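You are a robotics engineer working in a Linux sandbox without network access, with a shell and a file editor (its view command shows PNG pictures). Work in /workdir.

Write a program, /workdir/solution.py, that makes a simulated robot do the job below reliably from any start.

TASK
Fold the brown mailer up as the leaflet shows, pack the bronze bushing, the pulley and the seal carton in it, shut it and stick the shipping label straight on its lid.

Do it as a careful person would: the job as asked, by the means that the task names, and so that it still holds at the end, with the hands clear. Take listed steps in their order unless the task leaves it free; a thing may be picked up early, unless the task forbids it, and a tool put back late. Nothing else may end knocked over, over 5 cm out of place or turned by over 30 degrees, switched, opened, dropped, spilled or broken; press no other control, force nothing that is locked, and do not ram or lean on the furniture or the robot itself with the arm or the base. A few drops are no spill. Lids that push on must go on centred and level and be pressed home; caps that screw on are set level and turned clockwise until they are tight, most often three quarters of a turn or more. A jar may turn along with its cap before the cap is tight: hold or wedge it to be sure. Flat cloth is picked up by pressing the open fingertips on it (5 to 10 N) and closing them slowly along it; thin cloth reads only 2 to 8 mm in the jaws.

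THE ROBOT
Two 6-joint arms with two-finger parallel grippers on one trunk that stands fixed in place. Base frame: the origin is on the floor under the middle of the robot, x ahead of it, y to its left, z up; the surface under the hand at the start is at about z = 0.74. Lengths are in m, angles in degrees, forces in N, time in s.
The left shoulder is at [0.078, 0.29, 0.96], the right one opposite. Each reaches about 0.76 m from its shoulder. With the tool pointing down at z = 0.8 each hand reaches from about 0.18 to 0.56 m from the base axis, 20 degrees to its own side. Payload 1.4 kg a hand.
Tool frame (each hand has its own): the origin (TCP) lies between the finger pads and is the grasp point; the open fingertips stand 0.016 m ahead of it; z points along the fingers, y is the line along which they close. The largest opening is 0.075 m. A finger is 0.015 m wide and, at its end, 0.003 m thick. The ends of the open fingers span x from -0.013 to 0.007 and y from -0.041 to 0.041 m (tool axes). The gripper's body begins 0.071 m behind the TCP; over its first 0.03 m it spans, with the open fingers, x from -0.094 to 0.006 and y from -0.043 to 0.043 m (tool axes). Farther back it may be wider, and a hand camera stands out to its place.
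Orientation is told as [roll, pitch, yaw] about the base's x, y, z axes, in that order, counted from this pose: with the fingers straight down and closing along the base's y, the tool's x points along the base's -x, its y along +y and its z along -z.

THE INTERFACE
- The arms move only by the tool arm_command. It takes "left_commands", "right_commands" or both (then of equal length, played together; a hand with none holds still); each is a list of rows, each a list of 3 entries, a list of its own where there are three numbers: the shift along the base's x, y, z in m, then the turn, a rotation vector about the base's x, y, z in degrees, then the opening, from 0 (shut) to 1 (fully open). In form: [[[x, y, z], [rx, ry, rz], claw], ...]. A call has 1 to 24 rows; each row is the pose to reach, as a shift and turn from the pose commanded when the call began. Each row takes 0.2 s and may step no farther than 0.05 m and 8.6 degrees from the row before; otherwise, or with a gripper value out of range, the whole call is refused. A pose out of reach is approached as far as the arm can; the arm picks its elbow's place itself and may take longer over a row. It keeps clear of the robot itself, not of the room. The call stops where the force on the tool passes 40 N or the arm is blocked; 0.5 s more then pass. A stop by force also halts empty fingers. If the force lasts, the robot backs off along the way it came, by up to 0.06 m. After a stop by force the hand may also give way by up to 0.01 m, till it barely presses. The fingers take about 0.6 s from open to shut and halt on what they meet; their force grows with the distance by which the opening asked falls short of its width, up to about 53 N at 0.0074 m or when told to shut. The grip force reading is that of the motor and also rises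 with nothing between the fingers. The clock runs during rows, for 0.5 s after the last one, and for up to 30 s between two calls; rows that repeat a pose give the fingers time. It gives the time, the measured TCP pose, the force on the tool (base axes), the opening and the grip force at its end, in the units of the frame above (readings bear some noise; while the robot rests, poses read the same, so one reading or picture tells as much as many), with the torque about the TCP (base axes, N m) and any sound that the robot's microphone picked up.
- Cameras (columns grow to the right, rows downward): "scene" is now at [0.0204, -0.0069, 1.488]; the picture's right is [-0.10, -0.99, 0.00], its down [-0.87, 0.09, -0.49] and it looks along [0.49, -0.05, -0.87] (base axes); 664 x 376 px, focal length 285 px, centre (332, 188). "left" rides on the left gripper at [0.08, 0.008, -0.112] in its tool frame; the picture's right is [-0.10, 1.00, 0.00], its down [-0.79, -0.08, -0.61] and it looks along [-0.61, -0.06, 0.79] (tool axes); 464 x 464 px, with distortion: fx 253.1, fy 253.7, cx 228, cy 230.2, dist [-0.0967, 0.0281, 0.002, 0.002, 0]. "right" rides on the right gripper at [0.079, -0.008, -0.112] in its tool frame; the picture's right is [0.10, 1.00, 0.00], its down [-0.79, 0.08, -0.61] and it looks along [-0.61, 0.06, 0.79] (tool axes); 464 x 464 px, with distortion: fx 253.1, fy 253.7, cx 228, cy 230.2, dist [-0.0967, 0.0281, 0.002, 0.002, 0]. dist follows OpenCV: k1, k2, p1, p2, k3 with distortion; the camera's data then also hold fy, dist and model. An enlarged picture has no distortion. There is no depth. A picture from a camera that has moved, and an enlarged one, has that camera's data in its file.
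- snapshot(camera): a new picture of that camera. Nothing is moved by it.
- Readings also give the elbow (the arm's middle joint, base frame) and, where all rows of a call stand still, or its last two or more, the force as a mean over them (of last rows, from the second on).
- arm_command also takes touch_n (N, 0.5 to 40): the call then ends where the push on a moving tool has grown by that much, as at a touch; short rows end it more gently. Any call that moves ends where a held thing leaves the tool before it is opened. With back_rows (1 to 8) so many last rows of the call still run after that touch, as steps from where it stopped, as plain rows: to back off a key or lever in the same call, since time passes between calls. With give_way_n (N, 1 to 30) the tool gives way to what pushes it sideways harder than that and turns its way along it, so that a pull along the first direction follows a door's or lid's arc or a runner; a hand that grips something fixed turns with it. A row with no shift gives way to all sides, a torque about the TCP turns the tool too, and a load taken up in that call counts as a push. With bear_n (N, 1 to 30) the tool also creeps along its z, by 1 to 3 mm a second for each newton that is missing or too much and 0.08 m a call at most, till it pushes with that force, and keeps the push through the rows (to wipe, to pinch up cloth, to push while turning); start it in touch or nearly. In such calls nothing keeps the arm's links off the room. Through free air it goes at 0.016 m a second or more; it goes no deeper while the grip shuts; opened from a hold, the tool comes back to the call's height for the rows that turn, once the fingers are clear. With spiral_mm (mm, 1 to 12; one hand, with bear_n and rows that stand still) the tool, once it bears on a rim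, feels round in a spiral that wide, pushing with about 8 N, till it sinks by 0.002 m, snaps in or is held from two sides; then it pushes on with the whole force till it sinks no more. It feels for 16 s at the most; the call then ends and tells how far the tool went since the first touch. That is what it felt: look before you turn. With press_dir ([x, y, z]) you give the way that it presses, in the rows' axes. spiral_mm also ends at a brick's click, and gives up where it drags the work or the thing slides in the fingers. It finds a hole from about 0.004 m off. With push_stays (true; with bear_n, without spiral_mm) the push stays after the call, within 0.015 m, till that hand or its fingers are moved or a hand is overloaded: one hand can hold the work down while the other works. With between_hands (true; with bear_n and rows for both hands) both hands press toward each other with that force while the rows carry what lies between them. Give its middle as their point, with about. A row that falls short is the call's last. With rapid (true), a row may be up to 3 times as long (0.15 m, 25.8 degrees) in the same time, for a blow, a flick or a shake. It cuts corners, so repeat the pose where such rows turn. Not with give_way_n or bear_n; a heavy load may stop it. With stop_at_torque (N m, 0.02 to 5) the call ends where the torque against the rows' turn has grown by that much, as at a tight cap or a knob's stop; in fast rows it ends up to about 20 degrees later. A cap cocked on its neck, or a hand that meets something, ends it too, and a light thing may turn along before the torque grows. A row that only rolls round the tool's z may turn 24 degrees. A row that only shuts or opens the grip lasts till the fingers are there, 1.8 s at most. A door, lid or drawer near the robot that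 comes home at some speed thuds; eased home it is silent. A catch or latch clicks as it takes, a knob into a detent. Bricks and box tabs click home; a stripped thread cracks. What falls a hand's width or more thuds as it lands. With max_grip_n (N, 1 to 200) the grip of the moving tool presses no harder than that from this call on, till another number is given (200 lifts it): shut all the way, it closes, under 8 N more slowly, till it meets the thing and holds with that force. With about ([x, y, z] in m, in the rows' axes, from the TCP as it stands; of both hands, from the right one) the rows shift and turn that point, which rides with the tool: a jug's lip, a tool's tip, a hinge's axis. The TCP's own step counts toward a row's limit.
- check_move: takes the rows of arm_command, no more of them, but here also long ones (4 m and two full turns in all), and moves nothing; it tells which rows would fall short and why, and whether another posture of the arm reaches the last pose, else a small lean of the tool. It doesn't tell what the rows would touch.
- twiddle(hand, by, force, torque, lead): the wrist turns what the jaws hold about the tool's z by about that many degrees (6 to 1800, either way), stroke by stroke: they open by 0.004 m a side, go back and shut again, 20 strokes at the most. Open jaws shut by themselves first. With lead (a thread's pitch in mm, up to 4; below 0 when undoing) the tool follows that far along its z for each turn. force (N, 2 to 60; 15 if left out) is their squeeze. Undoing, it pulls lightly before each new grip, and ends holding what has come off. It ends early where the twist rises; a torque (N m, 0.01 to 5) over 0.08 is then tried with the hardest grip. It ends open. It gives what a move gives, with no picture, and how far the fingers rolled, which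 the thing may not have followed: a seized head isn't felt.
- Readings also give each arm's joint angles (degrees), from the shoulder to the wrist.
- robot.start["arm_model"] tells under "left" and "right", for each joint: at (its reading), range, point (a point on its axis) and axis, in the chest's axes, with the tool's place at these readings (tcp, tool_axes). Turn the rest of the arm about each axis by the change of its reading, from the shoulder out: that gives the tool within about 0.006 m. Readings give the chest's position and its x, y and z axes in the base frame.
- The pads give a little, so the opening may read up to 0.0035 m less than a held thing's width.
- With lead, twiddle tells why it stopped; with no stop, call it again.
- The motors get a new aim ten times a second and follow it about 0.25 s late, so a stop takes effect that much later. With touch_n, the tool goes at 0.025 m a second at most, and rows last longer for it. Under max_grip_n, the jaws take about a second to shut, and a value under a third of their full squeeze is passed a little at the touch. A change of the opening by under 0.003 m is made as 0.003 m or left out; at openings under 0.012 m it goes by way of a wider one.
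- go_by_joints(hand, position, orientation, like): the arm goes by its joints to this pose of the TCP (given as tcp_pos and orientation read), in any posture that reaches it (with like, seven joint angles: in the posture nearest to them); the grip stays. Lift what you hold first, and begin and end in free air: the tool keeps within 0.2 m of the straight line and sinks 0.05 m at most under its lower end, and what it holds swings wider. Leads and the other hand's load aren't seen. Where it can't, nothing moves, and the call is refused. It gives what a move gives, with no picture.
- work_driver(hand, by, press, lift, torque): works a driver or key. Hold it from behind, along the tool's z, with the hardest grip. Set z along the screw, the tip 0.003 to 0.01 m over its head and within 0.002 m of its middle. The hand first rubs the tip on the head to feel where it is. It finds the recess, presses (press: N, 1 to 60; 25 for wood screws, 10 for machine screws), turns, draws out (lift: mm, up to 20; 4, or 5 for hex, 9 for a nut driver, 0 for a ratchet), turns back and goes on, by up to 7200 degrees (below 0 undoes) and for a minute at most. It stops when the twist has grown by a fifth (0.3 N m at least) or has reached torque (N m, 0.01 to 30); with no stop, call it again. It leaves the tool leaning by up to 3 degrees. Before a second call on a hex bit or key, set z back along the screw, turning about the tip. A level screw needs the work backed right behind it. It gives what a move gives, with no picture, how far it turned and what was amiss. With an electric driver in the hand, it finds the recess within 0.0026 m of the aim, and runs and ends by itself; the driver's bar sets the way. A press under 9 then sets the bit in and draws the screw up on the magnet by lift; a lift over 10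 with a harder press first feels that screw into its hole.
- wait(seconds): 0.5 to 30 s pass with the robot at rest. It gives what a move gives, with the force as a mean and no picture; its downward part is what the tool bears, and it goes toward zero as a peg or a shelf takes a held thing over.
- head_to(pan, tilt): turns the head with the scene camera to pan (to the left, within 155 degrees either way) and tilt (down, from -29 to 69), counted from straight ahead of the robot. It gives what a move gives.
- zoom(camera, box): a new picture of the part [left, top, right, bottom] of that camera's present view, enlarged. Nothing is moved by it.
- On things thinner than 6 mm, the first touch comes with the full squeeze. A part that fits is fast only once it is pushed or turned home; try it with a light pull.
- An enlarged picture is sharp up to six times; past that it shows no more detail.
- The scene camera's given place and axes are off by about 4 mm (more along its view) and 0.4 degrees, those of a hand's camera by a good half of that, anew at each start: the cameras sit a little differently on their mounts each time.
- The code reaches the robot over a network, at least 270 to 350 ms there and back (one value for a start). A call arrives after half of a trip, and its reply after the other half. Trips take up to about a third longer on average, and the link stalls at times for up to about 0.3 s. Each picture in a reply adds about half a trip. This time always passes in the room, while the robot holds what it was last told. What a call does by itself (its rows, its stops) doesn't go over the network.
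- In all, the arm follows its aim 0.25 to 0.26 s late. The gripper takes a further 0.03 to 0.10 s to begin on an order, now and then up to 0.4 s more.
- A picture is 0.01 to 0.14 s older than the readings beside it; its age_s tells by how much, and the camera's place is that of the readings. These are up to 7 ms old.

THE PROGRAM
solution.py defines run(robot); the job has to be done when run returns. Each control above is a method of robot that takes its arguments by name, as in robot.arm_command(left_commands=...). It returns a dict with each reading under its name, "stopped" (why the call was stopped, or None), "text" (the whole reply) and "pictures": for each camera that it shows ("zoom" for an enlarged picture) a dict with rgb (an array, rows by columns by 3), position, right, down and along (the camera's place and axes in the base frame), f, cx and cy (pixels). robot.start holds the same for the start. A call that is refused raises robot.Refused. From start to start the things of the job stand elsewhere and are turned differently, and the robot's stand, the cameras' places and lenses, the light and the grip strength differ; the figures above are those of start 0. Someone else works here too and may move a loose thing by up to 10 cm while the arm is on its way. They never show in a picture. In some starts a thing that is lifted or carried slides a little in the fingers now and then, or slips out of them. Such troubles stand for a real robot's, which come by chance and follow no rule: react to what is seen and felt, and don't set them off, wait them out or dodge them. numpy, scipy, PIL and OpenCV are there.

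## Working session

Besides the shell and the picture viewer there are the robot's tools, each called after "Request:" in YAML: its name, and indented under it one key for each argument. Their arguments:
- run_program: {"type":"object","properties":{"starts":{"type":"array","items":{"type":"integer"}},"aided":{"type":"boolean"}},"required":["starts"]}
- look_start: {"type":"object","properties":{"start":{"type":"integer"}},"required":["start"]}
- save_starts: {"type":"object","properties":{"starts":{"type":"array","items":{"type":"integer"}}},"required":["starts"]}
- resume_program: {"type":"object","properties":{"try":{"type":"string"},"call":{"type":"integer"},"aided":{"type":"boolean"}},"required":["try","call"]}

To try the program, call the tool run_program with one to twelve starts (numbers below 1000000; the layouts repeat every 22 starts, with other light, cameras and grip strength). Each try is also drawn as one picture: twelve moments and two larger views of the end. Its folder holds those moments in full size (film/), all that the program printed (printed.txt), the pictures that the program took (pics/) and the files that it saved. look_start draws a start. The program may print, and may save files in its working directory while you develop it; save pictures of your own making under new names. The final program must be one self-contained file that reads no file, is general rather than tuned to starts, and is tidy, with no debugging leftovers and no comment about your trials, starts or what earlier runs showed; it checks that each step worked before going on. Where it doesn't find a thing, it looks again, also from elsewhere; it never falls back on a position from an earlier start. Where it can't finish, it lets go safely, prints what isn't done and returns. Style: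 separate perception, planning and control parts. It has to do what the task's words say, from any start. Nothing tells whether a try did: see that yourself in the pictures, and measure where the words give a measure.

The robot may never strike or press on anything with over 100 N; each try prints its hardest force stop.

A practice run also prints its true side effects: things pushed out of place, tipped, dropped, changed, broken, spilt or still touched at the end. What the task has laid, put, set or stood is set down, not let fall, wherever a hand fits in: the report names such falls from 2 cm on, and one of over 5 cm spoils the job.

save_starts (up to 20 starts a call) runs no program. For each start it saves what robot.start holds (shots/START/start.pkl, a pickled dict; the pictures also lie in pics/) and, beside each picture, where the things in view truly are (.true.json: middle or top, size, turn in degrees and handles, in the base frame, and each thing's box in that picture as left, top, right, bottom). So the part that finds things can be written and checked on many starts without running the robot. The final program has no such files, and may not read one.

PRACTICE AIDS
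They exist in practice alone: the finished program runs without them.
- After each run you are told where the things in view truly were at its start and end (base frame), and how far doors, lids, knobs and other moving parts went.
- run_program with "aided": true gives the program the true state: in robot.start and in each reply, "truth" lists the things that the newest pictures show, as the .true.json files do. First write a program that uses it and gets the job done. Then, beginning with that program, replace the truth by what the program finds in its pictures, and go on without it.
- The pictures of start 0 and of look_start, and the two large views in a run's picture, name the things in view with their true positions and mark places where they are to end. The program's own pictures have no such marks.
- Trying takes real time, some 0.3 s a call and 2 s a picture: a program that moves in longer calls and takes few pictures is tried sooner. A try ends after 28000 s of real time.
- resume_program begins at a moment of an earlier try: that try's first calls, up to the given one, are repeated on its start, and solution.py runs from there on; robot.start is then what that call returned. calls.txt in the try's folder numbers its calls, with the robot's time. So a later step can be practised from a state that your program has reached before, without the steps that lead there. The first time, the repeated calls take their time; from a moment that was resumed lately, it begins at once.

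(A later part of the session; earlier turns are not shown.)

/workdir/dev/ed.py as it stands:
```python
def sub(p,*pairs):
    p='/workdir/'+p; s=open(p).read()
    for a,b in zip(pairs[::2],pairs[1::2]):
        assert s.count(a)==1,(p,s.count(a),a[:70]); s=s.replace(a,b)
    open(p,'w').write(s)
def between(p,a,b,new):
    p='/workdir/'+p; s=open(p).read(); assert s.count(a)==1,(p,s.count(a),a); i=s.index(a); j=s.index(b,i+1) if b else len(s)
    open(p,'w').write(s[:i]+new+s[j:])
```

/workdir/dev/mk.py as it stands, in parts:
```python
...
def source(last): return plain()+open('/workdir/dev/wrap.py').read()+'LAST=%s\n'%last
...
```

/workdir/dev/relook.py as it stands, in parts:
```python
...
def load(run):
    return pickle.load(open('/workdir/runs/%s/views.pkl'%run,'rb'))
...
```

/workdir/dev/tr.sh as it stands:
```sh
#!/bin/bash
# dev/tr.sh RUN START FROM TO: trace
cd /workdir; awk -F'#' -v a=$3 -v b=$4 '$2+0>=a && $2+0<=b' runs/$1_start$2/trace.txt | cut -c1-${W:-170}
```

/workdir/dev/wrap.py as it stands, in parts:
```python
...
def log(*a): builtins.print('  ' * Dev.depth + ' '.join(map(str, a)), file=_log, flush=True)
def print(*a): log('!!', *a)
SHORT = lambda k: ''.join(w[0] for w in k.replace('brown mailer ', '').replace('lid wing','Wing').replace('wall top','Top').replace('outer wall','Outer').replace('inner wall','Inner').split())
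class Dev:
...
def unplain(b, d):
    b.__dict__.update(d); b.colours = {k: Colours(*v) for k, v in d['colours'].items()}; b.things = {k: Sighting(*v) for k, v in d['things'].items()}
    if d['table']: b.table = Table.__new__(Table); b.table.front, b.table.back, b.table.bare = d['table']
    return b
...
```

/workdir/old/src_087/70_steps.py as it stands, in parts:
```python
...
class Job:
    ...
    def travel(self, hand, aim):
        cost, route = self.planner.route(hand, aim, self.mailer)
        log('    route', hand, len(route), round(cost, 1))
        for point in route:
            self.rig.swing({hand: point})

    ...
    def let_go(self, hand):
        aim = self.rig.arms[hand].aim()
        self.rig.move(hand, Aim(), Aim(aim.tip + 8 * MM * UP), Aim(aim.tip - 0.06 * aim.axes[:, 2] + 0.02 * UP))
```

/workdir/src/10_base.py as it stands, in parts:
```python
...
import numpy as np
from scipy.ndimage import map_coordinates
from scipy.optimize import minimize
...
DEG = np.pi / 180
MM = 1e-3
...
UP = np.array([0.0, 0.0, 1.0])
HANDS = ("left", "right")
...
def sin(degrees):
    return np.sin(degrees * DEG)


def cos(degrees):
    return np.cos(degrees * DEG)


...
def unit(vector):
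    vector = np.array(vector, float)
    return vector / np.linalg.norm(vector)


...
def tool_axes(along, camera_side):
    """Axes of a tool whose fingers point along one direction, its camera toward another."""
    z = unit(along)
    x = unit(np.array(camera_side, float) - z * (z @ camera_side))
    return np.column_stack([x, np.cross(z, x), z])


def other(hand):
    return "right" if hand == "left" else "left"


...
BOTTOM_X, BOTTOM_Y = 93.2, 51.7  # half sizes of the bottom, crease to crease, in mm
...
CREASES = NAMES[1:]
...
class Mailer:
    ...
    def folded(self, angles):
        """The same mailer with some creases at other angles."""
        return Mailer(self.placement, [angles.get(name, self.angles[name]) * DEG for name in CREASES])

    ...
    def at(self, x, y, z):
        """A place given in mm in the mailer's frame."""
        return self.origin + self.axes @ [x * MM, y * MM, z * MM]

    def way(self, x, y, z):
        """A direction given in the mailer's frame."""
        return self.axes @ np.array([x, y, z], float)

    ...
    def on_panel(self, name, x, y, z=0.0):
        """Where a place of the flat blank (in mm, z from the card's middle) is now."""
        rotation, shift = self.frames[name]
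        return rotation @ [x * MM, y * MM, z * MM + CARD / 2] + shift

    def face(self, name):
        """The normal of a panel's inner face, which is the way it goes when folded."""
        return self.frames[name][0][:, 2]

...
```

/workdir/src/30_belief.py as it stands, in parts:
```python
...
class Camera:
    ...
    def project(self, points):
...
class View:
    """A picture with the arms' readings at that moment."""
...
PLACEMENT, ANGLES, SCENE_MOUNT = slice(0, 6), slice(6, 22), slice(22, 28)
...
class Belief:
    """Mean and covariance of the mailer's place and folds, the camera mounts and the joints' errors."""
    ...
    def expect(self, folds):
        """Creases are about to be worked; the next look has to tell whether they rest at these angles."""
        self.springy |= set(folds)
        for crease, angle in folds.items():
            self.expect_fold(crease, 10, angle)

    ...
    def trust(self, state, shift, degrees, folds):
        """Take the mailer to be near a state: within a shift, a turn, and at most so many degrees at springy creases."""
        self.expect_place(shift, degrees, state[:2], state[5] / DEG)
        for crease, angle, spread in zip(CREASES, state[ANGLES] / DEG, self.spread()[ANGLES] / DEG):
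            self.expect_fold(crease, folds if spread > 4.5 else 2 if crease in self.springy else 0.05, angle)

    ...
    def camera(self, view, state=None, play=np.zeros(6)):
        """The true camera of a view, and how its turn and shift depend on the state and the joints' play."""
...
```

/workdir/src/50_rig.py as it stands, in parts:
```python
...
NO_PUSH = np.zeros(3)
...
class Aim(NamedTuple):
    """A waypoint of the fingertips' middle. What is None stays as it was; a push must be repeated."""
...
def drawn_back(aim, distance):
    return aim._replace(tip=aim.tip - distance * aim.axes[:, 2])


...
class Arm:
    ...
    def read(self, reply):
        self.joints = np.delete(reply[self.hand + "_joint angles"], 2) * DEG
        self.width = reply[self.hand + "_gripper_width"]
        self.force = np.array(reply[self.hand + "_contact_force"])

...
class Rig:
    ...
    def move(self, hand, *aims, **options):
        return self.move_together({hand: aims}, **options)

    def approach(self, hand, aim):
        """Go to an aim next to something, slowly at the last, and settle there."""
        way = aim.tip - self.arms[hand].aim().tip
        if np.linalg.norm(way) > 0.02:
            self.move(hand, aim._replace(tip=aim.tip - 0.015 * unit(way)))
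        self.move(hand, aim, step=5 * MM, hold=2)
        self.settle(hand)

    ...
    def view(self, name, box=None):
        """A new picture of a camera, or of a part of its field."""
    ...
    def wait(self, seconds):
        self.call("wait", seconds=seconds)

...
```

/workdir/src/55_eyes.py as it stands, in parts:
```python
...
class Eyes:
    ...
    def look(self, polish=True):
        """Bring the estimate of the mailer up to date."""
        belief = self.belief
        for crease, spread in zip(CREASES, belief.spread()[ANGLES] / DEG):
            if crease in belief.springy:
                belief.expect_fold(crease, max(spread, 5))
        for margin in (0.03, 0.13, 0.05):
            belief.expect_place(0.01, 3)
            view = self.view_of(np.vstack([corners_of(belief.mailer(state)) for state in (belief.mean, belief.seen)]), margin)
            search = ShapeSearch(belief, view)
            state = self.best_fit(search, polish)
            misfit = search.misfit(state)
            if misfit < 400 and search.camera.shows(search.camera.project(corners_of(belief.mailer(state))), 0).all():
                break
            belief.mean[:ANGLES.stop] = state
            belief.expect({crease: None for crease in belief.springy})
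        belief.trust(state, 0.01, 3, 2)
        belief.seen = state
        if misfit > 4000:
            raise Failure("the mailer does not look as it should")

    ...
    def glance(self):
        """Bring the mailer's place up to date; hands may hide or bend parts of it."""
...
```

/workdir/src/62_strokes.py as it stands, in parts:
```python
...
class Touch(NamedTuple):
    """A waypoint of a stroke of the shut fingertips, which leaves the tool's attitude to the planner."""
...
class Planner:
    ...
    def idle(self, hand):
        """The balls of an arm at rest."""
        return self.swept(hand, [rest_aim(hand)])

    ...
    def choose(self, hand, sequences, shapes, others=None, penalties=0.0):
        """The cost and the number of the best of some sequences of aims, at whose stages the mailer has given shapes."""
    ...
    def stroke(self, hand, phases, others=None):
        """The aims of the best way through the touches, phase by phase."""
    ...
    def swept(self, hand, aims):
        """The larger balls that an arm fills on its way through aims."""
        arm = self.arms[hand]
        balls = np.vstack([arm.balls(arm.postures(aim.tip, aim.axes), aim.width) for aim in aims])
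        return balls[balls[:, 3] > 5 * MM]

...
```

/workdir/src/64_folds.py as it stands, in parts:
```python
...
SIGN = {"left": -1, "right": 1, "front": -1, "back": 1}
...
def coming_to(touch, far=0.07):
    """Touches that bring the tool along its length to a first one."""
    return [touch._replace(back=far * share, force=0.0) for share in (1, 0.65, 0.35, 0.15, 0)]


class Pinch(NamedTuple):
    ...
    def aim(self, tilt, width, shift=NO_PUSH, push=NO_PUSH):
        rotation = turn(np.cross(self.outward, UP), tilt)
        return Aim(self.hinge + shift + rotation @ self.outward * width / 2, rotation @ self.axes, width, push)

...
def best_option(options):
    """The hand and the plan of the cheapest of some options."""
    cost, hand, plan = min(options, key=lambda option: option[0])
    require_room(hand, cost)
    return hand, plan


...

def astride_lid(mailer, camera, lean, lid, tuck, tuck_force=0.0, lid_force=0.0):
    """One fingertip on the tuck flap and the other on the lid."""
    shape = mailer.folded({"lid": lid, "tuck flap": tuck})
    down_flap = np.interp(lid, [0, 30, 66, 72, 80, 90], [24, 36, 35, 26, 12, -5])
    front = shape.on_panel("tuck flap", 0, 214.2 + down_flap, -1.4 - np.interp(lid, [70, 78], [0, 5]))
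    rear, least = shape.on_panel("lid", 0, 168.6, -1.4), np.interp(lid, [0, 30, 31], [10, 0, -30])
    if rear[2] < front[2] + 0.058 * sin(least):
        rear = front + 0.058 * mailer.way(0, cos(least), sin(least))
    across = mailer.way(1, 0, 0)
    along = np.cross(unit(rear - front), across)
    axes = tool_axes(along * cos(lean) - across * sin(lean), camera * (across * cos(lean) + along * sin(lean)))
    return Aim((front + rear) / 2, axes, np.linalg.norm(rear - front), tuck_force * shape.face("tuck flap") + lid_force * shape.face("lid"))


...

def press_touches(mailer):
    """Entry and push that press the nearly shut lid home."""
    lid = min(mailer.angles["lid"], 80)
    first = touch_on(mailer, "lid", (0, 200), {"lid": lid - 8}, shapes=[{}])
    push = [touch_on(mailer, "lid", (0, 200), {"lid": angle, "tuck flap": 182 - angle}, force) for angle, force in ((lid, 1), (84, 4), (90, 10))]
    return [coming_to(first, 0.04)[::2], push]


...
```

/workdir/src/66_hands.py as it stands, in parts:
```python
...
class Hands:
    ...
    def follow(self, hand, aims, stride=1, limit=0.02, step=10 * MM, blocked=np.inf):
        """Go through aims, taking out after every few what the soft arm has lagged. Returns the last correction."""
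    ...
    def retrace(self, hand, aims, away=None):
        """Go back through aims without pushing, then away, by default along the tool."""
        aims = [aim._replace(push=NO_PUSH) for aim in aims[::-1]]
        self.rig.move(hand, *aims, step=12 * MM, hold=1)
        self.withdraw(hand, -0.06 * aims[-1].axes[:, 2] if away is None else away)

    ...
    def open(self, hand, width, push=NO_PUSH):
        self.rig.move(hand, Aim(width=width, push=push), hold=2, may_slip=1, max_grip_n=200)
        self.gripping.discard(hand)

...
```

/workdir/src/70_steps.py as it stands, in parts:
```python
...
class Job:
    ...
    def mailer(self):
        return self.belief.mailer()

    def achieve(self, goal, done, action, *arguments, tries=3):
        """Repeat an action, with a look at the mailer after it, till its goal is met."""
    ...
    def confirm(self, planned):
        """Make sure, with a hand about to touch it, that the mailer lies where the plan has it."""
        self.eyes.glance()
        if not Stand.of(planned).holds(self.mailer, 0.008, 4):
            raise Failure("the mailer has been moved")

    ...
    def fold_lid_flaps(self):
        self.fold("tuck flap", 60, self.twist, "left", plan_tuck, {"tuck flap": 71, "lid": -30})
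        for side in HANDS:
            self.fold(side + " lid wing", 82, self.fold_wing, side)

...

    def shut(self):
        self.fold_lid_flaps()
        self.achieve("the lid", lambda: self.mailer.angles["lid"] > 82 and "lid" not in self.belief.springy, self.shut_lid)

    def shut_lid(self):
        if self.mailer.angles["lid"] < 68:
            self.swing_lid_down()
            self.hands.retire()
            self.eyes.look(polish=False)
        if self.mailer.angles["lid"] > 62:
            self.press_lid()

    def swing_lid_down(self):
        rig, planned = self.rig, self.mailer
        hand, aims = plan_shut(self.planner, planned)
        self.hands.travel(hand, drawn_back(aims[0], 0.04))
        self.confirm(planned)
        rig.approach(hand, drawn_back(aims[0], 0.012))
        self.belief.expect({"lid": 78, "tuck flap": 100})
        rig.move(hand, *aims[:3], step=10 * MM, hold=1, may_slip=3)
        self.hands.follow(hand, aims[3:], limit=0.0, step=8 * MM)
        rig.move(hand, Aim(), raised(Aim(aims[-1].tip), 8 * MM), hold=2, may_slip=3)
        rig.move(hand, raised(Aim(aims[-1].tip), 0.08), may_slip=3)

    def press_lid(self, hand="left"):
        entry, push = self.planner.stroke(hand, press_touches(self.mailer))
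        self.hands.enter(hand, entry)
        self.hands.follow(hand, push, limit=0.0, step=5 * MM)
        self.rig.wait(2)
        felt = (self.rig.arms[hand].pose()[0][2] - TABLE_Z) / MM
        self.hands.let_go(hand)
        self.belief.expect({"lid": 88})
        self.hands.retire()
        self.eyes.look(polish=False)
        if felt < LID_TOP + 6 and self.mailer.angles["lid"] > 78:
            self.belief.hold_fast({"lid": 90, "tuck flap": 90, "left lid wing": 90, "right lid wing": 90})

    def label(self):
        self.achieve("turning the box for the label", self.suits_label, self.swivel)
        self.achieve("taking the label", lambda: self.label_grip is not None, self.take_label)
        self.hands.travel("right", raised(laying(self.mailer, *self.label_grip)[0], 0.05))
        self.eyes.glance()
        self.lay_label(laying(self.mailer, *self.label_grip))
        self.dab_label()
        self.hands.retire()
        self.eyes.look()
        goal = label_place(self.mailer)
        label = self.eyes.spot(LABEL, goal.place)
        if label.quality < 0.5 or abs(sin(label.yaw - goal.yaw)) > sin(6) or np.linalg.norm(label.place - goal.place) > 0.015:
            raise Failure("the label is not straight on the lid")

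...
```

```bash
cd /workdir && sed -n 192,240p src/62_strokes.py; W=190 dev/tr.sh 107 3 74 84; sed -n 385,440p src/64_folds.py
```

```text
    def route(self, hand, aim):
        """Aims between which the arm can swing joint by joint from where it is to another aim."""
        arm, mailers = self.arms[hand], [self.belief.mailer(), self.belief.mailer(self.belief.seen)]
        here, width = arm.aim(), max(aim.width or 0.0, arm.width)
        start, goal = arm.row.wanted, arm.joints_for(aim.tip, aim.axes)
        if goal is None:
            raise Failure(f"the {hand} hand cannot reach {np.round(aim.tip, 3)}")

        def rate(joints):
            tips, axes = arm.poses(joints)
            apart = np.minimum(np.linalg.norm(tips - here.tip, axis=1), np.linalg.norm(tips - aim.tip, axis=1))
            costs = self.costs(hand, tips, axes, width, mailers, leeway=np.clip(0.25 * apart, 0.002, 0.03))[0]
            return np.clip(costs - 1.5, 0, 500)

        def edge_cost(first, second):
            return rate(np.linspace(first, second, 3 + int(np.abs(second - first).max() / (4 * DEG)))[1:-1]).sum()

        if edge_cost(start, goal) < 0.3:
            return [aim]
        handy = [ready_aim(hand)] + [shifted(end, far) for end in (here, aim) for shifted in (raised, drawn_back) for far in (0.04, 0.08, 0.14)]
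        handy = np.array([arm.postures(point.tip, point.axes) for point in handy])
        random = np.random.default_rng(0)
        scattered = start + random.uniform(size=(200, 1)) * (goal - start) + random.normal(size=(200, 6)) * [18, 20, 22, 22, 22, 12] * DEG
        handy, scattered = (joints[arm.chain.margin(joints) > 6] for joints in (handy, scattered))
        postures = np.vstack([start, goal, handy, scattered[rate(scattered) == 0][:40]])
        tips, axes = arm.poses(postures)
        return [Aim(tips[number], axes[number], aim.width) for number in cheapest_path(postures, edge_cost)[1:-1]] + [aim]


def cheapest_path(postures, edge_cost, patience=150):
    """The numbers of the postures on the best way from the first to the second; edges are rated as they come up."""
    weights = 0.3 + cdist(postures, postures, "chebyshev") / (40 * DEG)
    rated = np.zeros(weights.shape, bool)
    while True:
        before = dijkstra(np.where(rated | (rated.sum() < 2 * patience), weights, np.inf), indices=0, return_predecessors=True)[1]
        path = [1]
        while path[0] != 0:
            path.insert(0, before[path[0]])
        unrated = [(a, b) for a, b in zip(path, path[1:]) if not rated[a, b]]
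        if not unrated:
            return path
        for a, b in unrated:
            weights[a, b] = weights[b, a] = weights[a, b] + edge_cost(postures[a], postures[b])
            rated[a, b] = rated[b, a] = True
#75 l [-281 90 26] lag[-7 4 3] F[0 -1 1] w75  
#76 l [-283 93 12] lag[-6 1 2] F[1 -1 2] w75  
#77 l [-290 92 11] lag[1 3 3] F[1 -3 1] w75  
#78 l [-289 93 12] lag[0 1 2] F[0 -2 0] w75  
#79 l [-287 91 -2] lag[-2 3 1] F[0 -1 5] w75  
#80 l [-285 91 -0] lag[-2 -0 -0] F[-2 3 -0] w75  
#81 l [-286 91 -0] lag[-1 0 -1] F[-0 3 1] w43  
#82 l [-288 94 34] lag[0 0 0] F[-1 0 -2] w2  
#83 l [-287 94 34] lag[-1 -0 1] F[1 -0 -0] w17  
#84 l [-287 92 105] lag[-0 3 4] F[-0 -0 -1] w17  
def plan_put(planner, name, take, places, width):
    """The cost and the aim of setting a part down at one of some places: narrow way along the box, maybe tilted on its rim."""
    mailer = planner.belief.mailer()
    body = (planner.belief.things[name].at(SHAPES[name]) - take.tip) @ take.axes
    tilts = np.degrees(np.arccos(np.clip(ATTITUDES[:, 2] @ take.axes[2], -1, 1)))
    puts, penalties = [], []
    for place, number in itertools.product(places, np.flatnonzero(tilts < 28)):
        points = body @ ATTITUDES[number].T
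        puts.append(Aim(place - np.r_[points[:, :2].mean(0), points[:, 2].min()], ATTITUDES[number], width))
        penalties.append((tilts[number] / 10) ** 2 + (max(np.ptp(points @ mailer.axes[:, 0]) - 0.042, 0) / (2 * MM)) ** 2)
    sequences = [[above(put, height)._replace(width=width) for height in (0.002, 0.04, 0.08)] for put in puts]
    cost, number = planner.choose("left", sequences, [[mailer]] * 3, None, np.array(penalties))
    return cost, puts[number]


def plan_carry(planner, name, places, opening):
    """How a part is taken and set down at one of some places."""
    yaw, options = planner.belief.things[name].yaw, []
    ways = [(0.04, (yaw, yaw + 180)), (0.05, (yaw - 90, yaw + 90))] if name == CARTON else [(np.ptp(SHAPES[name][:, 0]), range(0, 360, 15))]
    for width, headings in ways:
        take_cost, take = plan_take(planner, name, width, headings)
        put_cost, put = plan_put(planner, name, take, places, width + opening)
        options.append((take_cost + put_cost, "left", Carry(take, put, width)))
    return best_option(options)[1]


def outline_in(mailer, name, sighting):
    """The upper outline of a part in the mailer's frame, in mm."""
    shape = SHAPES[name]
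    return (sighting.at(shape[shape[:, 2] > 0.01]) - mailer.origin) @ mailer.axes / MM


def is_inside(mailer, sighting):
    return (np.abs((sighting.place - mailer.origin) @ mailer.axes)[:2] < [0.08, 0.045]).all()


def way_from_flaps(mailer, name, sighting):
    """How far a part in the box has to go, in mm of the box's frame, to be out of the way of the lid's flaps."""
    (left, front, _), (right, _, _) = (end(outline_in(mailer, name, sighting), axis=0) for end in (np.min, np.max))
    return np.array([max(-CLEAR_X - left, 0) + min(CLEAR_X - right, 0), max(CLEAR_Y - front, 0), 0])


def slots_for(belief, name):
    """Places in the box for a part: the carton in the middle, the round ones half way between it and the wings."""
    mailer, x = belief.mailer(), -5.0
    if name != CARTON:
        sign = 1 if name == PULLEY else -1
        edge = (sign * outline_in(mailer, CARTON, belief.things[CARTON])[:, 0]).max()
        x = sign * min((edge + CLEAR_X) / 2, CLEAR_X - 5 - np.hypot(*SHAPES[name][-1, :2]) / MM)
    return [mailer.at(x, y, 2.8) for y in (0, 5, 10, 15)]


def sliding_touches(mailer, sighting, way):
    """Entry and stroke of a fingertip that presses on a part in the box and draws it some way."""
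    top = sighting.place + 0.017 * UP
    shift = mailer.way(*(way + 8 * unit(way))) * MM
```

```bash
cd /workdir && cat > tmp/lidcases.py <<'EOF'
import sys,glob; sys.path.insert(0,'/workdir/dev'); import mk,os; os.chdir('/workdir/tmp'); exec(mk.source(0))
LONG={SHORT('brown mailer '+c):c for c in CREASES}
out=[]
for run in sorted(glob.glob('/workdir/runs/1*')+glob.glob('/workdir/runs/09*')):
    if not os.path.exists(run+'/views.pkl'): continue
    V=pickle.load(open(run+'/views.pkl','rb'))
    for l in open(run+'/log.txt'):
        m=re.search(r'#(\d+) (look|glance) p(\d+)',l)
        if m:
            d=V[int(m[3])]; now=d.get('now')
            if now and now.get('lid',0)>20 and now.get('left inner wall',0)>80 and 'prior' in d:
                out.append((run.split('/')[-1],int(m[3]),m[2],d)); builtins.print(run.split('/')[-1],m[3],m[2],round(now['lid']),round(now['tuck flap']))
pickle.dump(out,open('lidcases.pkl','wb'))
EOF
python3 tmp/lidcases.py; sed -n 1,44p src/30_belief.py | grep -n "def \|class "; grep -n "LID_TOP\|^BOTTOM_Y\|^CARD" src/*.py | head; sed -n 440,520p src/64_folds.py
```

```text
092_start8 16 look 63 106
092_start8 17 look 78 99
092_start8 18 look 78 99
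092_start8 19 look 78 99
092_start8 20 look 78 99
092_start8 21 look 79 99
092_start8 22 look 79 99
094_start8 6 look 89 91
094_start8 7 look 92 88
094_start8 8 look 92 88
094_start8 11 look 92 88
094_start8 14 look 92 88
094_start8 17 look 92 88
095_start8 5 glance 91 88
095_start8 6 look 92 88
7:class Camera:
8:    def __init__(self, picture, position, axes):
12:    def project(self, points):
25:    def back_project(self, pixel, height):
33:    def scale_at(self, place):
37:    def shows(self, pixels, border=3):
40:    def moved(self, twist, centre):
src/10_base.py:77:CARD = 2.8 * MM
src/64_folds.py:444:LID_TOP = 66.0
src/64_folds.py:467:    return Sighting(mailer.at(LABEL_X, 0, LID_TOP), mailer.yaw, 1.0)
src/64_folds.py:482:    places = [mailer.at(LABEL_X + x, y, LID_TOP) for x, y in ((0, 0), (24, 22), (24, -2), (24, -25), (0, -25), (-24, -25), (-24, -2), (-24, 22))]
src/70_steps.py:514:        if felt < LID_TOP + 6 and self.mailer.angles["lid"] > 78:
src/70_steps.py:571:        press = self.planner.hold("left", [mailer.at(LABEL_X + x, 22, LID_TOP) for x in (-20, -10, 0)], 6, [mailer], None)
    shift = mailer.way(*(way + 8 * unit(way))) * MM
    return [coming_to(Touch(top + 0.008 * UP, [mailer], -UP)), [Touch(top + share * shift, [mailer], -UP, 3.0) for share in (0, 0, 1)]]


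LID_TOP = 66.0
LABEL_X = 20.0  # the label's middle lies so far to the right on the lid
LABEL_STRIP = 70 / 3  # the label bends in about so many mm
LABEL_CORNER = 27.0  # it is held so far off its middle line, on the side toward which the fingers widen


def label_grip(label, along, free, skew, lean, camera):
    """The grip on a label's near corner when a line across it lies flat and some length of it rises to the fingertips."""
    slope = turn(UP, label.yaw) @ turn((1, 0, 0), lean - 90)
    axes = tool_axes(slope @ [sin(skew), cos(skew), 0], camera * slope @ [cos(skew), -sin(skew), 0])
    return Aim(label.at((-camera * LABEL_CORNER * MM, along * MM, 0)) - free * MM * slope[:, 1], axes, 0.03)


def peeling(label, skew, lean, camera):
    """Aims that take the corner standing out of the feeder, shut on it, roll it up from the side and lift the label off."""
    take = label_grip(label, -22, 0, skew, lean, camera)
    shut = label_grip(label, LABEL_STRIP - 35, 10, skew, lean, camera)._replace(width=0.0)
    pivot, roll = label.at((-camera * 13 * MM, 0, 0)), turn(turn(UP, label.yaw)[:, 1], camera * 22)
    rolled = Aim(pivot + roll @ (shut.tip - pivot), roll @ shut.axes, 0.0)
    return [drawn_back(take, 0.035), take, shut, rolled, raised(rolled, 0.014), raised(rolled, 0.028), raised(shut, 0.07)]


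def label_place(mailer):
    return Sighting(mailer.at(LABEL_X, 0, LID_TOP), mailer.yaw, 1.0)


def laying(mailer, skew, lean, camera):
    """Aims that lay the label on the lid from its far edge on."""
    return [label_grip(label_place(mailer), 35 - n * LABEL_STRIP, 57 - n * LABEL_STRIP, skew, lean, camera)._replace(width=0.0) for n in range(3)]


def slipping_off(mailer, last):
    """Aims that draw the opened fingers off the laid label's near edge."""
    return [last._replace(tip=last.tip + mailer.way(*way), width=0.012) for way in ((0, -0.03, 0.016), (0.03, -0.03, 0.04))]


def dabs(planner, mailer):
    """Aims with which the left fingertips press the label on all over."""
    places = [mailer.at(LABEL_X + x, y, LID_TOP) for x, y in ((0, 0), (24, 22), (24, -2), (24, -25), (0, -25), (-24, -25), (-24, -2), (-24, 22))]
    axes = planner.hold("left", places[1:2], 5, [mailer], None).axes
    return [Aim(tips_for(Touch(place, None, -UP), axes), axes, 0.0) for place in places]


def plan_label(planner, mailer):
    """The cost of the best way with the label, the aims that peel it off its feeder, and the skew, lean and camera side for laying it."""
    label, options, leans = planner.belief.things[LABEL], [], np.array([45, 52, 60])
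    planner.target = LABEL
    for skew, camera in itertools.product((0, -8, 8, -16, 16, -24, 24), (1, -1)):
        takes = [peeling(label, skew, lean, camera) for lean in leans]
        take_cost, take = planner.choose("right", takes, [[mailer]] * len(takes[0]), None, (leans - 45) / 10)
        lays = [[raised(aim, 6 * MM) for aim in laying(mailer, skew, lean, camera)] for lean in leans]
        lays = [aims + slipping_off(mailer, aims[-1]) for aims in lays]
        lay_cost, lay = planner.choose("right", lays, [[mailer]] * 5, None, np.abs(leans - 52) / 10)
        options.append((min(take_cost + lay_cost + (skew / 12) ** 2, 1000), takes[take], (skew, leans[lay], camera)))
    planner.target = None
    return min(options, key=lambda option: option[0])


def swivelled(mailer, degrees):
    """The shut box after a push near the right end of its front wall."""
    pivot = mailer.at(-35, 0, 0)
    return mailer.moved((pivot + turn(UP, degrees) @ (mailer.origin - pivot))[:2], mailer.yaw + degrees)


def swivel_touches(mailer, degrees):
    """Entry and push that turn the shut box to the left."""

    def touch(angle, gap=0.0):
        shape = swivelled(mailer, angle)
        return Touch(shape.at(72, -BOTTOM_Y - 3 - gap, 35), [shape], shape.way(0, 1, 0))

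    return [coming_to(touch(0, 14)), [touch(angle) for angle in np.linspace(0, degrees, 4)]]Traceback (most recent call last):
  File "/workdir/tmp/lidcases.py", line 12, in <module>
    out.append((run.split('/')[-1],int(m[3]),m[2],d)); builtins.print(run.split('/')[-1],m[3],m[2],round(now['lid']),round(now['tuck flap']))
                                                                                                                           ~~~^^^^^^^^^^^^^
KeyError: 'tuck flap'
```

```bash
cd /workdir && cat >> src/37_shape.py <<'EOF'


def tuck_behind_wall(lid):
    """The angle of a tuck flap that leans on the inside of the front wall."""
    return np.interp(lid, [58, 70, 80, 90], [109, 104, 98, 90])


def lid_seen(mailer, view, camera):
    """The angles of a lowered lid and of its tuck flap, from the steps of brightness along a band over the box."""
    rows = np.arange(-80, 50, 0.5)
    band = np.array([[mailer.at(x, y, 64) for x in range(-52, -21, 2)] for y in rows])
    light = np.median(read(view.light, camera.project(band)), axis=1)
    steps = np.minimum(maximum_filter1d(light, 5) - minimum_filter1d(light, 5), 0.2)
    _, eye_y, eye_z = (camera.position - mailer.origin) @ mailer.axes / MM

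    def row_of_point(point):
        _, y, z = (point - mailer.origin) @ mailer.axes / MM
        return eye_y + (y - eye_y) * (eye_z - 64) / (eye_z - z)

    def score(angles):
        shape = mailer.folded(angles)
        crease, edge = (row_of_point(shape.on_panel("tuck flap", -37, y, -1.4)) for y in (214.2, 271.8))
        edge = max(edge, -BOTTOM_Y) if angles["lid"] > 58 else edge
        faces = [(crease, 50), (edge, crease), (-80, min(edge, -BOTTOM_Y))]
        inside = np.any([(rows > start + 3) & (rows < end - 3) for start, end in faces], axis=0)
        return np.interp([crease, edge], rows, steps, right=0.1).sum() - 0.25 * np.maximum(steps[inside] - 0.03, 0).sum()

    options = [{"lid": lid, "tuck flap": tuck} for lid in np.arange(20, 58.1) for tuck in range(50, 91, 2)]
    return max(options + [{"lid": lid, "tuck flap": tuck_behind_wall(lid)} for lid in np.arange(59, 93.1)], key=score)
EOF
grep -n "^from\|^import" src/10_base.py
sed -i 's/^from scipy.ndimage import map_coordinates/from scipy.ndimage import map_coordinates, maximum_filter1d, minimum_filter1d/' src/10_base.py
cat > dev/lids.py <<'EOF'
import sys,glob; sys.path.insert(0,'/workdir/dev'); import mk,os; os.chdir('/workdir/tmp'); exec(mk.source(0))
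LONG={SHORT('brown mailer '+c):c for c in CREASES}
for run in sorted(sum([glob.glob('/workdir/runs/'+g) for g in sys.argv[1:]],[])):
    if not os.path.exists(run+'/views.pkl'): continue
    V=pickle.load(open(run+'/views.pkl','rb'))
    for l in open(run+'/log.txt'):
        m=re.search(r'#(\d+) (look) p(\d+)',l)
        if m:
            d=V[int(m[3])]; now=d.get('now')
            if now and now.get('lid',0)>20 and 'prior' in d:
                n,p,j,w=d['view']; view=View(n,dict(p,rgb=cv2.imdecode(p['rgb'],1)),j,w); b=unplain(Belief(),pickle.loads(d['prior']))
                if b.mailer().angles['left inner wall']<80: continue
                E=Eyes(None,b); E.view_of=lambda *a:view; Dev.now=now
                Eyes.glance.__closure__[Eyes.glance.__code__.co_freevars.index('f')].cell_contents(E); t=time.time()
                r=lid_seen(b.mailer(),view,b.camera(view)[0])
                builtins.print(run.split('/')[-1],m[3],'true',round(now['lid']),round(now.get('tuck flap',-1)),'seen',round(r['lid']),round(r['tuck flap']),'%.1fs'%(time.time()-t))
EOF
python3 dev/lids.py '092*' '094*' '106*' '107*'
```

```text
2:import contextlib
3:import copy
4:import itertools
5:import re
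6:from typing import NamedTuple
8:import cv2
9:import numpy as np
10:from scipy.ndimage import map_coordinates
11:from scipy.optimize import minimize
12:from scipy.sparse.csgraph import dijkstra
13:from scipy.spatial.distance import cdist
14:from scipy.spatial.transform import Rotation
092_start8 16 true 63 106 seen 89 91 0.2s
092_start8 17 true 78 99 seen 79 99 0.2s
092_start8 18 true 78 99 seen 79 99 0.2s
092_start8 19 true 78 99 seen 79 99 0.2s
092_start8 20 true 78 99 seen 79 99 0.2s
092_start8 21 true 79 99 seen 79 99 0.2s
092_start8 22 true 79 99 seen 79 99 0.3s
094_start8 6 true 89 91 seen 91 90 0.2s
094_start8 7 true 92 88 seen 92 90 0.2s
094_start8 8 true 92 88 seen 92 90 0.3s
094_start8 11 true 92 88 seen 92 90 0.2s
094_start8 14 true 92 88 seen 92 90 0.2s
094_start8 17 true 92 88 seen 92 90 0.2s
106_start8 3 true 92 -1 seen 92 90 0.2s
106_start8 6 true 92 88 seen 92 90 0.3s
107_start10 126 true 48 62 seen 49 64 0.2s
107_start10 127 true 45 73 seen 47 64 0.2s
107_start10 128 true 45 73 seen 47 68 0.2s
107_start10 132 true 45 73 seen 47 66 0.3s
107_start16 132 true 33 75 seen 35 72 0.2s
107_start16 133 true 33 75 seen 34 86 0.2s
107_start16 134 true 33 75 seen 34 76 0.2s
107_start16 138 true 33 75 seen 34 76 0.2s
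107_start16 143 true 53 61 seen 55 68 0.2s
107_start5 126 true 89 90 seen 92 90 0.2s
107_start5 127 true 92 88 seen 92 90 0.2s
107_start5 128 true 92 88 seen 92 90 0.2s
107_start5 132 true 92 88 seen 92 90 0.2s
107_start5 135 true 92 88 seen 92 90 0.2s
107_start8 130 true 36 76 seen 38 72 0.2s
107_start8 131 true 52 63 seen 53 68 0.3s
107_start8 132 true 52 63 seen 54 66 0.2s
107_start8 136 true 52 63 seen 54 58 0.2s
107_start8 140 true 52 60 seen 54 52 0.2s
```

```bash
cd /workdir && python3 dev/mont.py 2 500 16:18 092_start8
```

```text
/workdir/runs/092_start8 24
```

View /workdir/tmp/a.png

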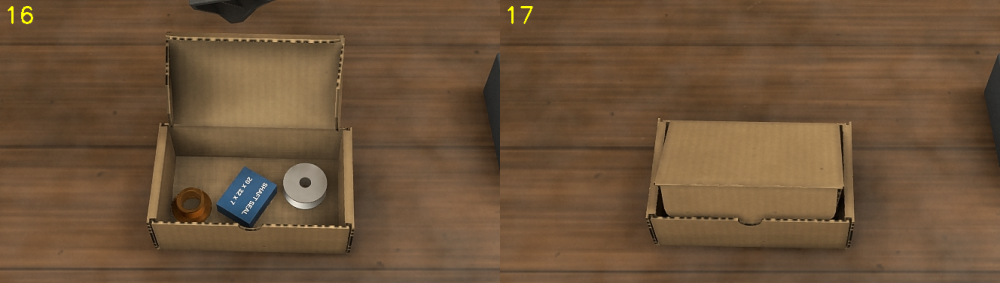

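```bash
cd /workdir && python3 - <<'EOF'
import sys; sys.path.insert(0,'dev')
from ed import *
sub('src/37_shape.py','''        return np.interp([crease, edge], rows, steps, right=0.1).sum() - 0.25 * np.maximum(steps[inside] - 0.03, 0).sum()
''','''        at_crease, at_edge = np.interp([crease, edge], rows, steps, right=0.1)
        at_crease = at_crease if crease > edge + 4 else 0.2 * at_crease
        return at_crease + at_edge - 0.25 * np.maximum(steps[inside] - 0.03, 0).sum()
''')
EOF
sed -i 's/builtins.print(run.split/prof=np.median(read(view.light,b.camera(view)[0].project(np.array([[b.mailer().at(x,y,64) for x in range(-52,-21,2)] for y in np.arange(-80,50,.5)]))),axis=1); st=maximum_filter1d(prof,5)-minimum_filter1d(prof,5); builtins.print(" ".join("%d:%.2f"%(-80+k\/2,st[k]) for k in range(2,258) if st[k]>.025 and st[k]==st[max(k-4,0):k+5].max()) if os.environ.get("V") else "",end="  "); builtins.print(run.split/' dev/lids.py; V=1 python3 dev/lids.py '092*' '094*' '107*' | cut -c1-210 | awk 'NR<4 || NR>7 && NR<10 || NR>13'
```

```text
-79:0.26 -68:0.06 -53:0.78 -20:0.15 -16:0.04 48:0.06  092_start8 16 true 63 106 seen 32 66 1.3s
-78:0.24 -71:0.04 -67:0.04 -53:0.84 -49:0.35 -39:0.26 -34:0.03 48:0.06  092_start8 17 true 78 99 seen 79 99 1.3s
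-78:0.24 -71:0.04 -67:0.04 -53:0.86 -49:0.34 -38:0.25 48:0.06  092_start8 18 true 78 99 seen 79 99 1.3s
-78:0.19 -71:0.04 -68:0.05 -53:0.83 48:0.06  094_start8 6 true 89 91 seen 91 90 1.3s
-78:0.23 -73:0.08 -67:0.06 -53:0.87 47:0.04  094_start8 7 true 92 88 seen 88 92 1.3s
-79:0.12 -75:0.07 -66:0.03 -56:0.59 15:0.17  107_start10 126 true 48 62 seen 49 64 1.3s
-79:0.06 -72:0.04 -50:1.32 17:0.03 23:0.25 48:0.05  107_start10 127 true 45 73 seen 47 64 1.3s
-79:0.06 -76:0.04 -70:0.03 -51:1.68 15:0.03 22:0.24 48:0.19  107_start10 128 true 45 73 seen 47 68 1.3s
-77:0.03 -72:0.03 -51:1.32 16:0.03 22:0.27 48:0.09  107_start10 132 true 45 73 seen 47 66 1.5s
-79:0.05 -73:0.05 -53:0.67 -45:0.26 -44:0.26 -41:0.28 -29:1.92 39:0.03 45:0.21  107_start16 132 true 33 75 seen 35 72 1.3s
-78:0.07 -74:0.03 -70:0.04 -61:0.03 -53:0.70 -44:0.23 -34:0.31 -31:0.15 -30:0.15 -23:1.57 47:0.04  107_start16 133 true 33 75 seen 34 86 1.3s
-79:0.06 -75:0.04 -72:0.04 -69:0.04 -59:0.03 -53:0.77 -48:0.26 -44:0.32 -35:0.53 -29:0.16 -23:1.59 45:0.04  107_start16 134 true 33 75 seen 34 76 1.4s
-79:0.07 -73:0.03 -69:0.04 -60:0.03 -60:0.03 -59:0.03 -53:0.82 -48:0.27 -44:0.29 -42:0.28 -35:0.49 -30:0.20 -24:1.63 44:0.04  107_start16 138 true 33 75 seen 34 76 1.3s
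-74:0.03 -67:0.60 0:0.04 3:0.07 7:0.04 48:0.16  107_start16 143 true 53 61 seen 55 68 1.3s
-79:0.11 -73:0.05 -69:0.03 -66:0.03 -53:0.81 -47:0.03 46:0.04  107_start5 126 true 89 90 seen 48 56 1.3s
-79:0.12 -74:0.06 -68:0.05 -53:0.82 48:0.06  107_start5 127 true 92 88 seen 88 92 1.4s
-79:0.18 -72:0.03 -67:0.04 -53:0.85 46:0.05  107_start5 128 true 92 88 seen 88 92 1.3s
-79:0.19 -72:0.04 -68:0.05 -53:0.83 48:0.05  107_start5 132 true 92 88 seen 88 92 1.3s
-79:0.18 -72:0.03 -67:0.05 -53:0.87 46:0.05  107_start5 135 true 92 88 seen 88 92 1.3s
-79:0.10 -74:0.04 -66:0.04 -58:0.04 -53:0.85 -36:1.20 37:0.49 44:0.04 48:0.06  107_start8 130 true 36 76 seen 38 72 1.3s
-78:0.14 -67:0.03 -63:0.65 7:0.21  107_start8 131 true 52 63 seen 53 68 1.6s
-79:0.10 -68:0.04 -65:0.64 1:0.04 5:0.19 48:0.03  107_start8 132 true 52 63 seen 54 66 1.3s
-76:0.05 -64:0.60 6:0.21 13:0.03  107_start8 136 true 52 63 seen 54 58 1.3s
-79:0.06 -76:0.04 -75:0.04 -69:0.03 -65:0.69 5:0.20 48:0.03  107_start8 140 true 52 60 seen 54 52 1.3s
```

```bash
cd /workdir && python3 - <<'EOF'
import sys; sys.path.insert(0,'dev')
from ed import *
s=open('src/37_shape.py').read()
s=s[:s.index('def lid_seen')]+'''def lid_seen(mailer, view, camera):
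    """The angles of a lowered lid and of its tuck flap, from the steps of brightness along a band over the box."""
    rows, rim = np.arange(-66, 45, 0.5), -BOTTOM_Y - 1
    band = np.array([[mailer.at(x, y, 64) for x in range(-52, -21, 2)] for y in rows])
    light = np.median(read(view.light, camera.project(band)), axis=1)
    steps = maximum_filter1d(light, 5) - minimum_filter1d(light, 5)
    _, eye_y, eye_z = (camera.position - mailer.origin) @ mailer.axes / MM

    def row_of_point(point):
        _, y, z = (point - mailer.origin) @ mailer.axes / MM
        return eye_y + (y - eye_y) * (eye_z - 64) / (eye_z - z)

    def misfit(angles):
        """Steps that are missing at the crease and at the flap's end, and steps that show on plain card."""
        shape = mailer.folded(angles)
        crease, end = (row_of_point(shape.on_panel("tuck flap", -37, y, -1.4)) for y in (214.2, 271.8))
        end = max(end, rim) if angles["lid"] > 58 else end
        plain = ((rows > end) | (rows < rim)) & (np.abs(rows[:, None] - [crease, end, min(end, rim)]).min(1) > 3.5)
        at_crease, at_end = np.interp([crease, end], rows, steps, left=0.3, right=0.1)
        missing = 0.06 / max(at_crease, 0.02) if crease > rim + 5 else 0.9 + abs(crease - rim) / 50
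        return missing + 0.4 / max(at_end, 0.02) + 5 * np.clip(steps[plain] - 0.04, 0, 0.2).sum()

    options = [{"lid": lid, "tuck flap": tuck} for lid in np.arange(20, 58.1) for tuck in range(50, 91, 2)]
    return min(options + [{"lid": lid, "tuck flap": tuck_behind_wall(lid)} for lid in np.arange(59, 93.1)], key=misfit)
'''
open('src/37_shape.py','w').write(s)
EOF
python3 dev/lids.py '092*' '094*' '106*' '107*' | cut -c1-210 | awk '{printf "%s p%s %s/%s->%s/%s; ", substr($1,1,3) substr($1,10), $2,$4,$5,$7,$8}'
```

```text
0928 p16 63/106->88/92; 0928 p17 78/99->40/64; 0928 p18 78/99->79/99; 0928 p19 78/99->42/50; 0928 p20 78/99->42/50; 0928 p21 79/99->42/50; 0928 p22 79/99->42/50; 0948 p6 89/91->93/90; 0948 p7 92/88->91/90; 0948 p8 92/88->88/92; 0948 p11 92/88->88/92; 0948 p14 92/88->88/92; 0948 p17 92/88->88/92; 1068 p3 92/-1->88/92; 1068 p6 92/88->88/92; 10710 p126 48/62->49/66; 10710 p127 45/73->47/70; 10710 p128 45/73->47/72; 10710 p132 45/73->47/72; 10716 p132 33/75->35/84; 10716 p133 33/75->34/80; 10716 p134 33/75->34/80; 10716 p138 33/75->34/86; 10716 p143 53/61->56/50; 1075 p126 89/90->93/90; 1075 p127 92/88->91/90; 1075 p128 92/88->88/92; 1075 p132 92/88->88/92; 1075 p135 92/88->91/90; 1078 p130 36/76->38/80; 1078 p131 52/63->53/64; 1078 p132 52/63->54/64; 1078 p136 52/63->54/62; 1078 p140 52/60->54/54; 
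```

```bash
cd /workdir && python3 - <<'EOF'
import sys; sys.path.insert(0,'dev')
from ed import *
sub('src/37_shape.py','''        plain = ((rows > end) | (rows < rim)) & (np.abs(rows[:, None] - [crease, end, min(end, rim)]).min(1) > 3.5)
''','''        lines = [crease, end] if end < rim else [crease, end, rim, rim + 5]
        plain = ((rows > end) | (rows < rim)) & (np.abs(rows[:, None] - lines).min(1) > 3.5)
''')
EOF
python3 dev/lids.py '092*' '094*' '106*' '107*' | cut -c1-210 | awk '{printf "%s p%s %s/%s->%s/%s; ", substr($1,1,3) substr($1,10), $2,$4,$5,$7,$8}'
```

```text
0928 p16 63/106->66/106; 0928 p17 78/99->79/99; 0928 p18 78/99->79/99; 0928 p19 78/99->79/99; 0928 p20 78/99->79/99; 0928 p21 79/99->79/99; 0928 p22 79/99->79/99; 0948 p6 89/91->93/90; 0948 p7 92/88->93/90; 0948 p8 92/88->88/92; 0948 p11 92/88->88/92; 0948 p14 92/88->88/92; 0948 p17 92/88->88/92; 1068 p3 92/-1->88/92; 1068 p6 92/88->88/92; 10710 p126 48/62->49/66; 10710 p127 45/73->47/70; 10710 p128 45/73->47/72; 10710 p132 45/73->47/72; 10716 p132 33/75->35/84; 10716 p133 33/75->34/80; 10716 p134 33/75->34/80; 10716 p138 33/75->34/86; 10716 p143 53/61->56/50; 1075 p126 89/90->93/90; 1075 p127 92/88->93/90; 1075 p128 92/88->93/90; 1075 p132 92/88->93/90; 1075 p135 92/88->93/90; 1078 p130 36/76->38/80; 1078 p131 52/63->53/64; 1078 p132 52/63->54/64; 1078 p136 52/63->54/62; 1078 p140 52/60->54/54; 
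```

```bash
cd /workdir && python3 - <<'EOF'
import sys; sys.path.insert(0,'dev')
from ed import *
between('src/64_folds.py','def astride_lid(','def press_touches(','''def astride(mailer, front, rear, camera, lean, push=NO_PUSH):
    """Jaws whose fingertips are at two places, one behind the other."""
    across = mailer.way(1, 0, 0)
    along = np.cross(unit(rear - front), across)
    axes = tool_axes(along * cos(lean) - across * sin(lean), camera * (across * cos(lean) + along * sin(lean)))
    return Aim((front + rear) / 2, axes, np.linalg.norm(rear - front), push)


def shutting(mailer):
    """The stages of shutting the lid: its shape, the places of the front and the rear fingertip, and their push.

    The front finger draws the lid over by its tuck flap, takes that afresh near its end and folds it till it has passed
    behind the front wall; then it lets go, and the rear finger presses the lid down.
    """
    lid, tuck, stages = mailer.angles["lid"], mailer.angles["tuck flap"], []

    def add(lid, tuck, down_flap, off_flap, tuck_force, lid_force):
        shape = mailer.folded({"lid": lid, "tuck flap": tuck})
        front, rear = shape.on_panel("tuck flap", 0, 214.2 + down_flap, -1.4 - off_flap), shape.on_panel("lid", 0, 179, -1.4)
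        if lid < 30:
            slope = np.interp(lid, [0, 30], [10, 0])
            rear = front + 0.058 * mailer.way(0, cos(slope), sin(slope))
        elif lid > 70:
            front = rear - 0.058 * mailer.way(0, cos(12), sin(12))
        stages.append((shape, front, rear, tuck_force * shape.face("tuck flap") + lid_force * shape.face("lid")))

    if lid < 20:
        add(lid, tuck, 24, 0, 0, 0)
        for angle, more, down_flap, force in ((-12, 0, 24, 0.3), (5, 3, 26, 0.5), (18, 8, 30, 1), (29, 12, 34, 1.5)):
            if angle > lid + 8:
                add(angle, tuck + more, down_flap, 0, force, 0)
        add(40, tuck + 10, 34, 0, 0.5, 1)
    landing, spring = max(lid, 46), np.interp(lid, [0, 45], [2, 0])
    add(landing, tuck, 38, 9, 0, spring)
    for share in (0, 1 / 3, 2 / 3, 1):
        add(landing + share * (48 - landing), tuck + 4 + share * (108 - tuck), 38, 0, 2.8 * share, spring)
    for stage in ((54, 117, 38, 0, 3, 2.5), (60, 117, 38, 0, 3, 3), (66, 113, 35, 0, 2.5, 3), (68, 105, 30, 13, 0, 3),
                  (76, 100, 0, 0, 0, 4), (84, 95, 0, 0, 0, 5), (90, 90, 0, 0, 0, 8)):
        add(*stage)
    return stages


def plan_shut(planner, mailer):
    """The hand and the aims that swing the lid down while they steer the tuck flap in behind the front wall."""
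    stages, ways = shutting(mailer), list(itertools.product((-1, 1), (-30, -20, -10, 0, 10, 20, 30)))
    sequences = [[astride(mailer, front, rear, *way, push) for _, front, rear, push in stages] for way in ways]
    loose = [[aim._replace(tip=aim.tip + 4 * MM * UP, width=aim.width + 4 * MM, push=NO_PUSH) for aim in aims] for aims in sequences]
    options = []
    for hand in HANDS:
        cost, number = planner.choose(hand, loose, [[stage[0]] for stage in stages], planner.idle(other(hand)),
                                      np.array([(lean / 30) ** 2 for _, lean in ways]))
        options.append((cost, hand, sequences[number]))
    return best_option(options)


def backing_touches(mailer, hand):
    """Entry of a fingertip that stands behind the back wall, so that the box cannot slide away."""
    return [coming_to(Touch(mailer.at(SIGN[hand] * 25, BOTTOM_Y + 5, 35), [mailer], mailer.way(0, -1, 0)))]


''')
sub('src/55_eyes.py','''        belief.trust(state, 0.01, 3, 2)
        belief.seen = state
''','''        mailer = belief.mailer(state)
        if mailer.angles["lid"] > 25 and min(mailer.angles[side + " inner wall"] for side in HANDS) > 80:
            wings = {side + " lid wing": 92 for side in HANDS}
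            state = np.r_[state[PLACEMENT], [*mailer.folded({**wings, **lid_seen(mailer, view, search.camera)}).angles.values()] * np.array(DEG)]
        belief.trust(state, 0.01, 3, 2)
        belief.seen = state
''')
sub('src/37_shape.py','''        return missing + 0.4 / max(at_end, 0.02) + 5''','''        unusual = ((angles["tuck flap"] - 68) / 25) ** 2 * (angles["lid"] <= 58)
        return missing + unusual + 0.4 / max(at_end, 0.02) + 5''')
between('src/70_steps.py','    def shut(self):','    def label(self):','''    def shut(self):
        self.fold_lid_flaps()
        self.achieve("the lid", lambda: self.mailer.angles["lid"] > 86, self.shut_lid, tries=5)

    def shut_lid(self):
        if self.mailer.angles["lid"] > 58:
            self.press_lid()
        else:
            self.shift_shut_box()
            self.swing_lid_down()

    def swing_lid_down(self):
        rig, hands, planned = self.rig, self.hands, self.mailer
        hand, aims = plan_shut(self.planner, planned)
        backer, backed = other(hand), planned.angles["lid"] >= 20  # a lid that has been bent over before gives the hand no counter-push
        if backed:
            entry, = self.planner.stroke(backer, backing_touches(planned, backer), self.planner.swept(hand, aims))
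            hands.travel(backer, entry[0])
        hands.travel(hand, drawn_back(aims[0], 0.04)._replace(push=NO_PUSH))
        self.confirm(planned)
        if backed:
            hands.holder = backer
            rig.move(backer, *entry[1:-1])
            rig.approach(backer, entry[-1])
        rig.approach(hand, drawn_back(aims[0], 0.012)._replace(push=NO_PUSH))
        self.belief.expect({"lid": 78, "tuck flap": 100})
        hands.follow(hand, aims, limit=0.015, step=8 * MM)
        rig.wait(1)
        hands.let_go(hand)
        if backed:
            hands.retrace(backer, entry[-2:])

    def press_lid(self, hand="left"):
        planned = self.mailer
        entry, push = self.planner.stroke(hand, press_touches(planned))
        self.hands.travel(hand, entry[0])
        self.confirm(planned)
        self.rig.approach(hand, entry[-1])
        self.hands.follow(hand, push, limit=0.006, step=5 * MM)
        self.rig.wait(2)
        self.belief.expect({"lid": 88})
        self.hands.let_go(hand)

''')
sub('src/70_steps.py','''            self.shift_shut_box()
''','')
EOF
python3 dev/lids.py '092*' '107*' | cut -c1-210 | awk '{printf "%s p%s %s/%s->%s/%s; ", substr($1,1,3) substr($1,10), $2,$4,$5,$7,$8}'; grep -n "def fold_lid_flaps" -A5 src/70_steps.py; cat dev/mk.py | head -60
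```

```text
0928 p16 63/106->66/106; 0928 p17 78/99->79/99; 0928 p18 78/99->79/99; 0928 p19 78/99->79/99; 0928 p20 78/99->79/99; 0928 p21 79/99->79/99; 0928 p22 79/99->79/99; 10710 p126 48/62->49/68; 10710 p127 45/73->47/70; 10710 p128 45/73->47/72; 10710 p132 45/73->47/70; 10716 p132 33/75->35/76; 10716 p133 33/75->35/70; 10716 p134 33/75->35/70; 10716 p138 33/75->35/70; 10716 p143 53/61->56/58; 1075 p126 89/90->93/90; 1075 p127 92/88->93/90; 1075 p128 92/88->93/90; 1075 p132 92/88->93/90; 1075 p135 92/88->93/90; 1078 p130 36/76->38/76; 1078 p131 52/63->53/64; 1078 p132 52/63->54/64; 1078 p136 52/63->54/64; 1078 p140 52/60->54/60; 365:    def fold_lid_flaps(self):
366-        self.fold("tuck flap", 60, self.twist, "left", plan_tuck, {"tuck flap": 71, "lid": -30})
367-        for side in HANDS:
368-            self.fold(side + " lid wing", 82, self.fold_wing, side)
369-
370-    def twist(self, hand, plan, rest):
"python3 dev/mk.py LAST_STEP [RUN MARK] : builds a logging solution.py;  python3 dev/mk.py final : the plain program"
import sys,glob,pickle
def plain(): return ''.join(open(f).read() for f in sorted(glob.glob('/workdir/src/*.py')))
def source(last): return plain()+open('/workdir/dev/wrap.py').read()+'LAST=%s\n'%last
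def blob(run,mark):
    d=(glob.glob('/workdir/runs/%s'%run)+glob.glob('/workdir/runs/%s_*'%run))[0]; return d,pickle.load(open(d+'/marks.pkl','rb'))[mark]
if __name__=='__main__':
    s=plain() if sys.argv[1]=='final' else source(sys.argv[1])
    if len(sys.argv)>2:
        d,b=blob(*sys.argv[2:4]); s+='\nRESUME='+repr(b)+'\n'; print(d.split('/')[-1],'call',sys.argv[3])
    if len(sys.argv)>4: s+=open(sys.argv[4]).read()
    compile(s,'solution.py','exec'); open('/workdir/solution.py','w').write(s)
```

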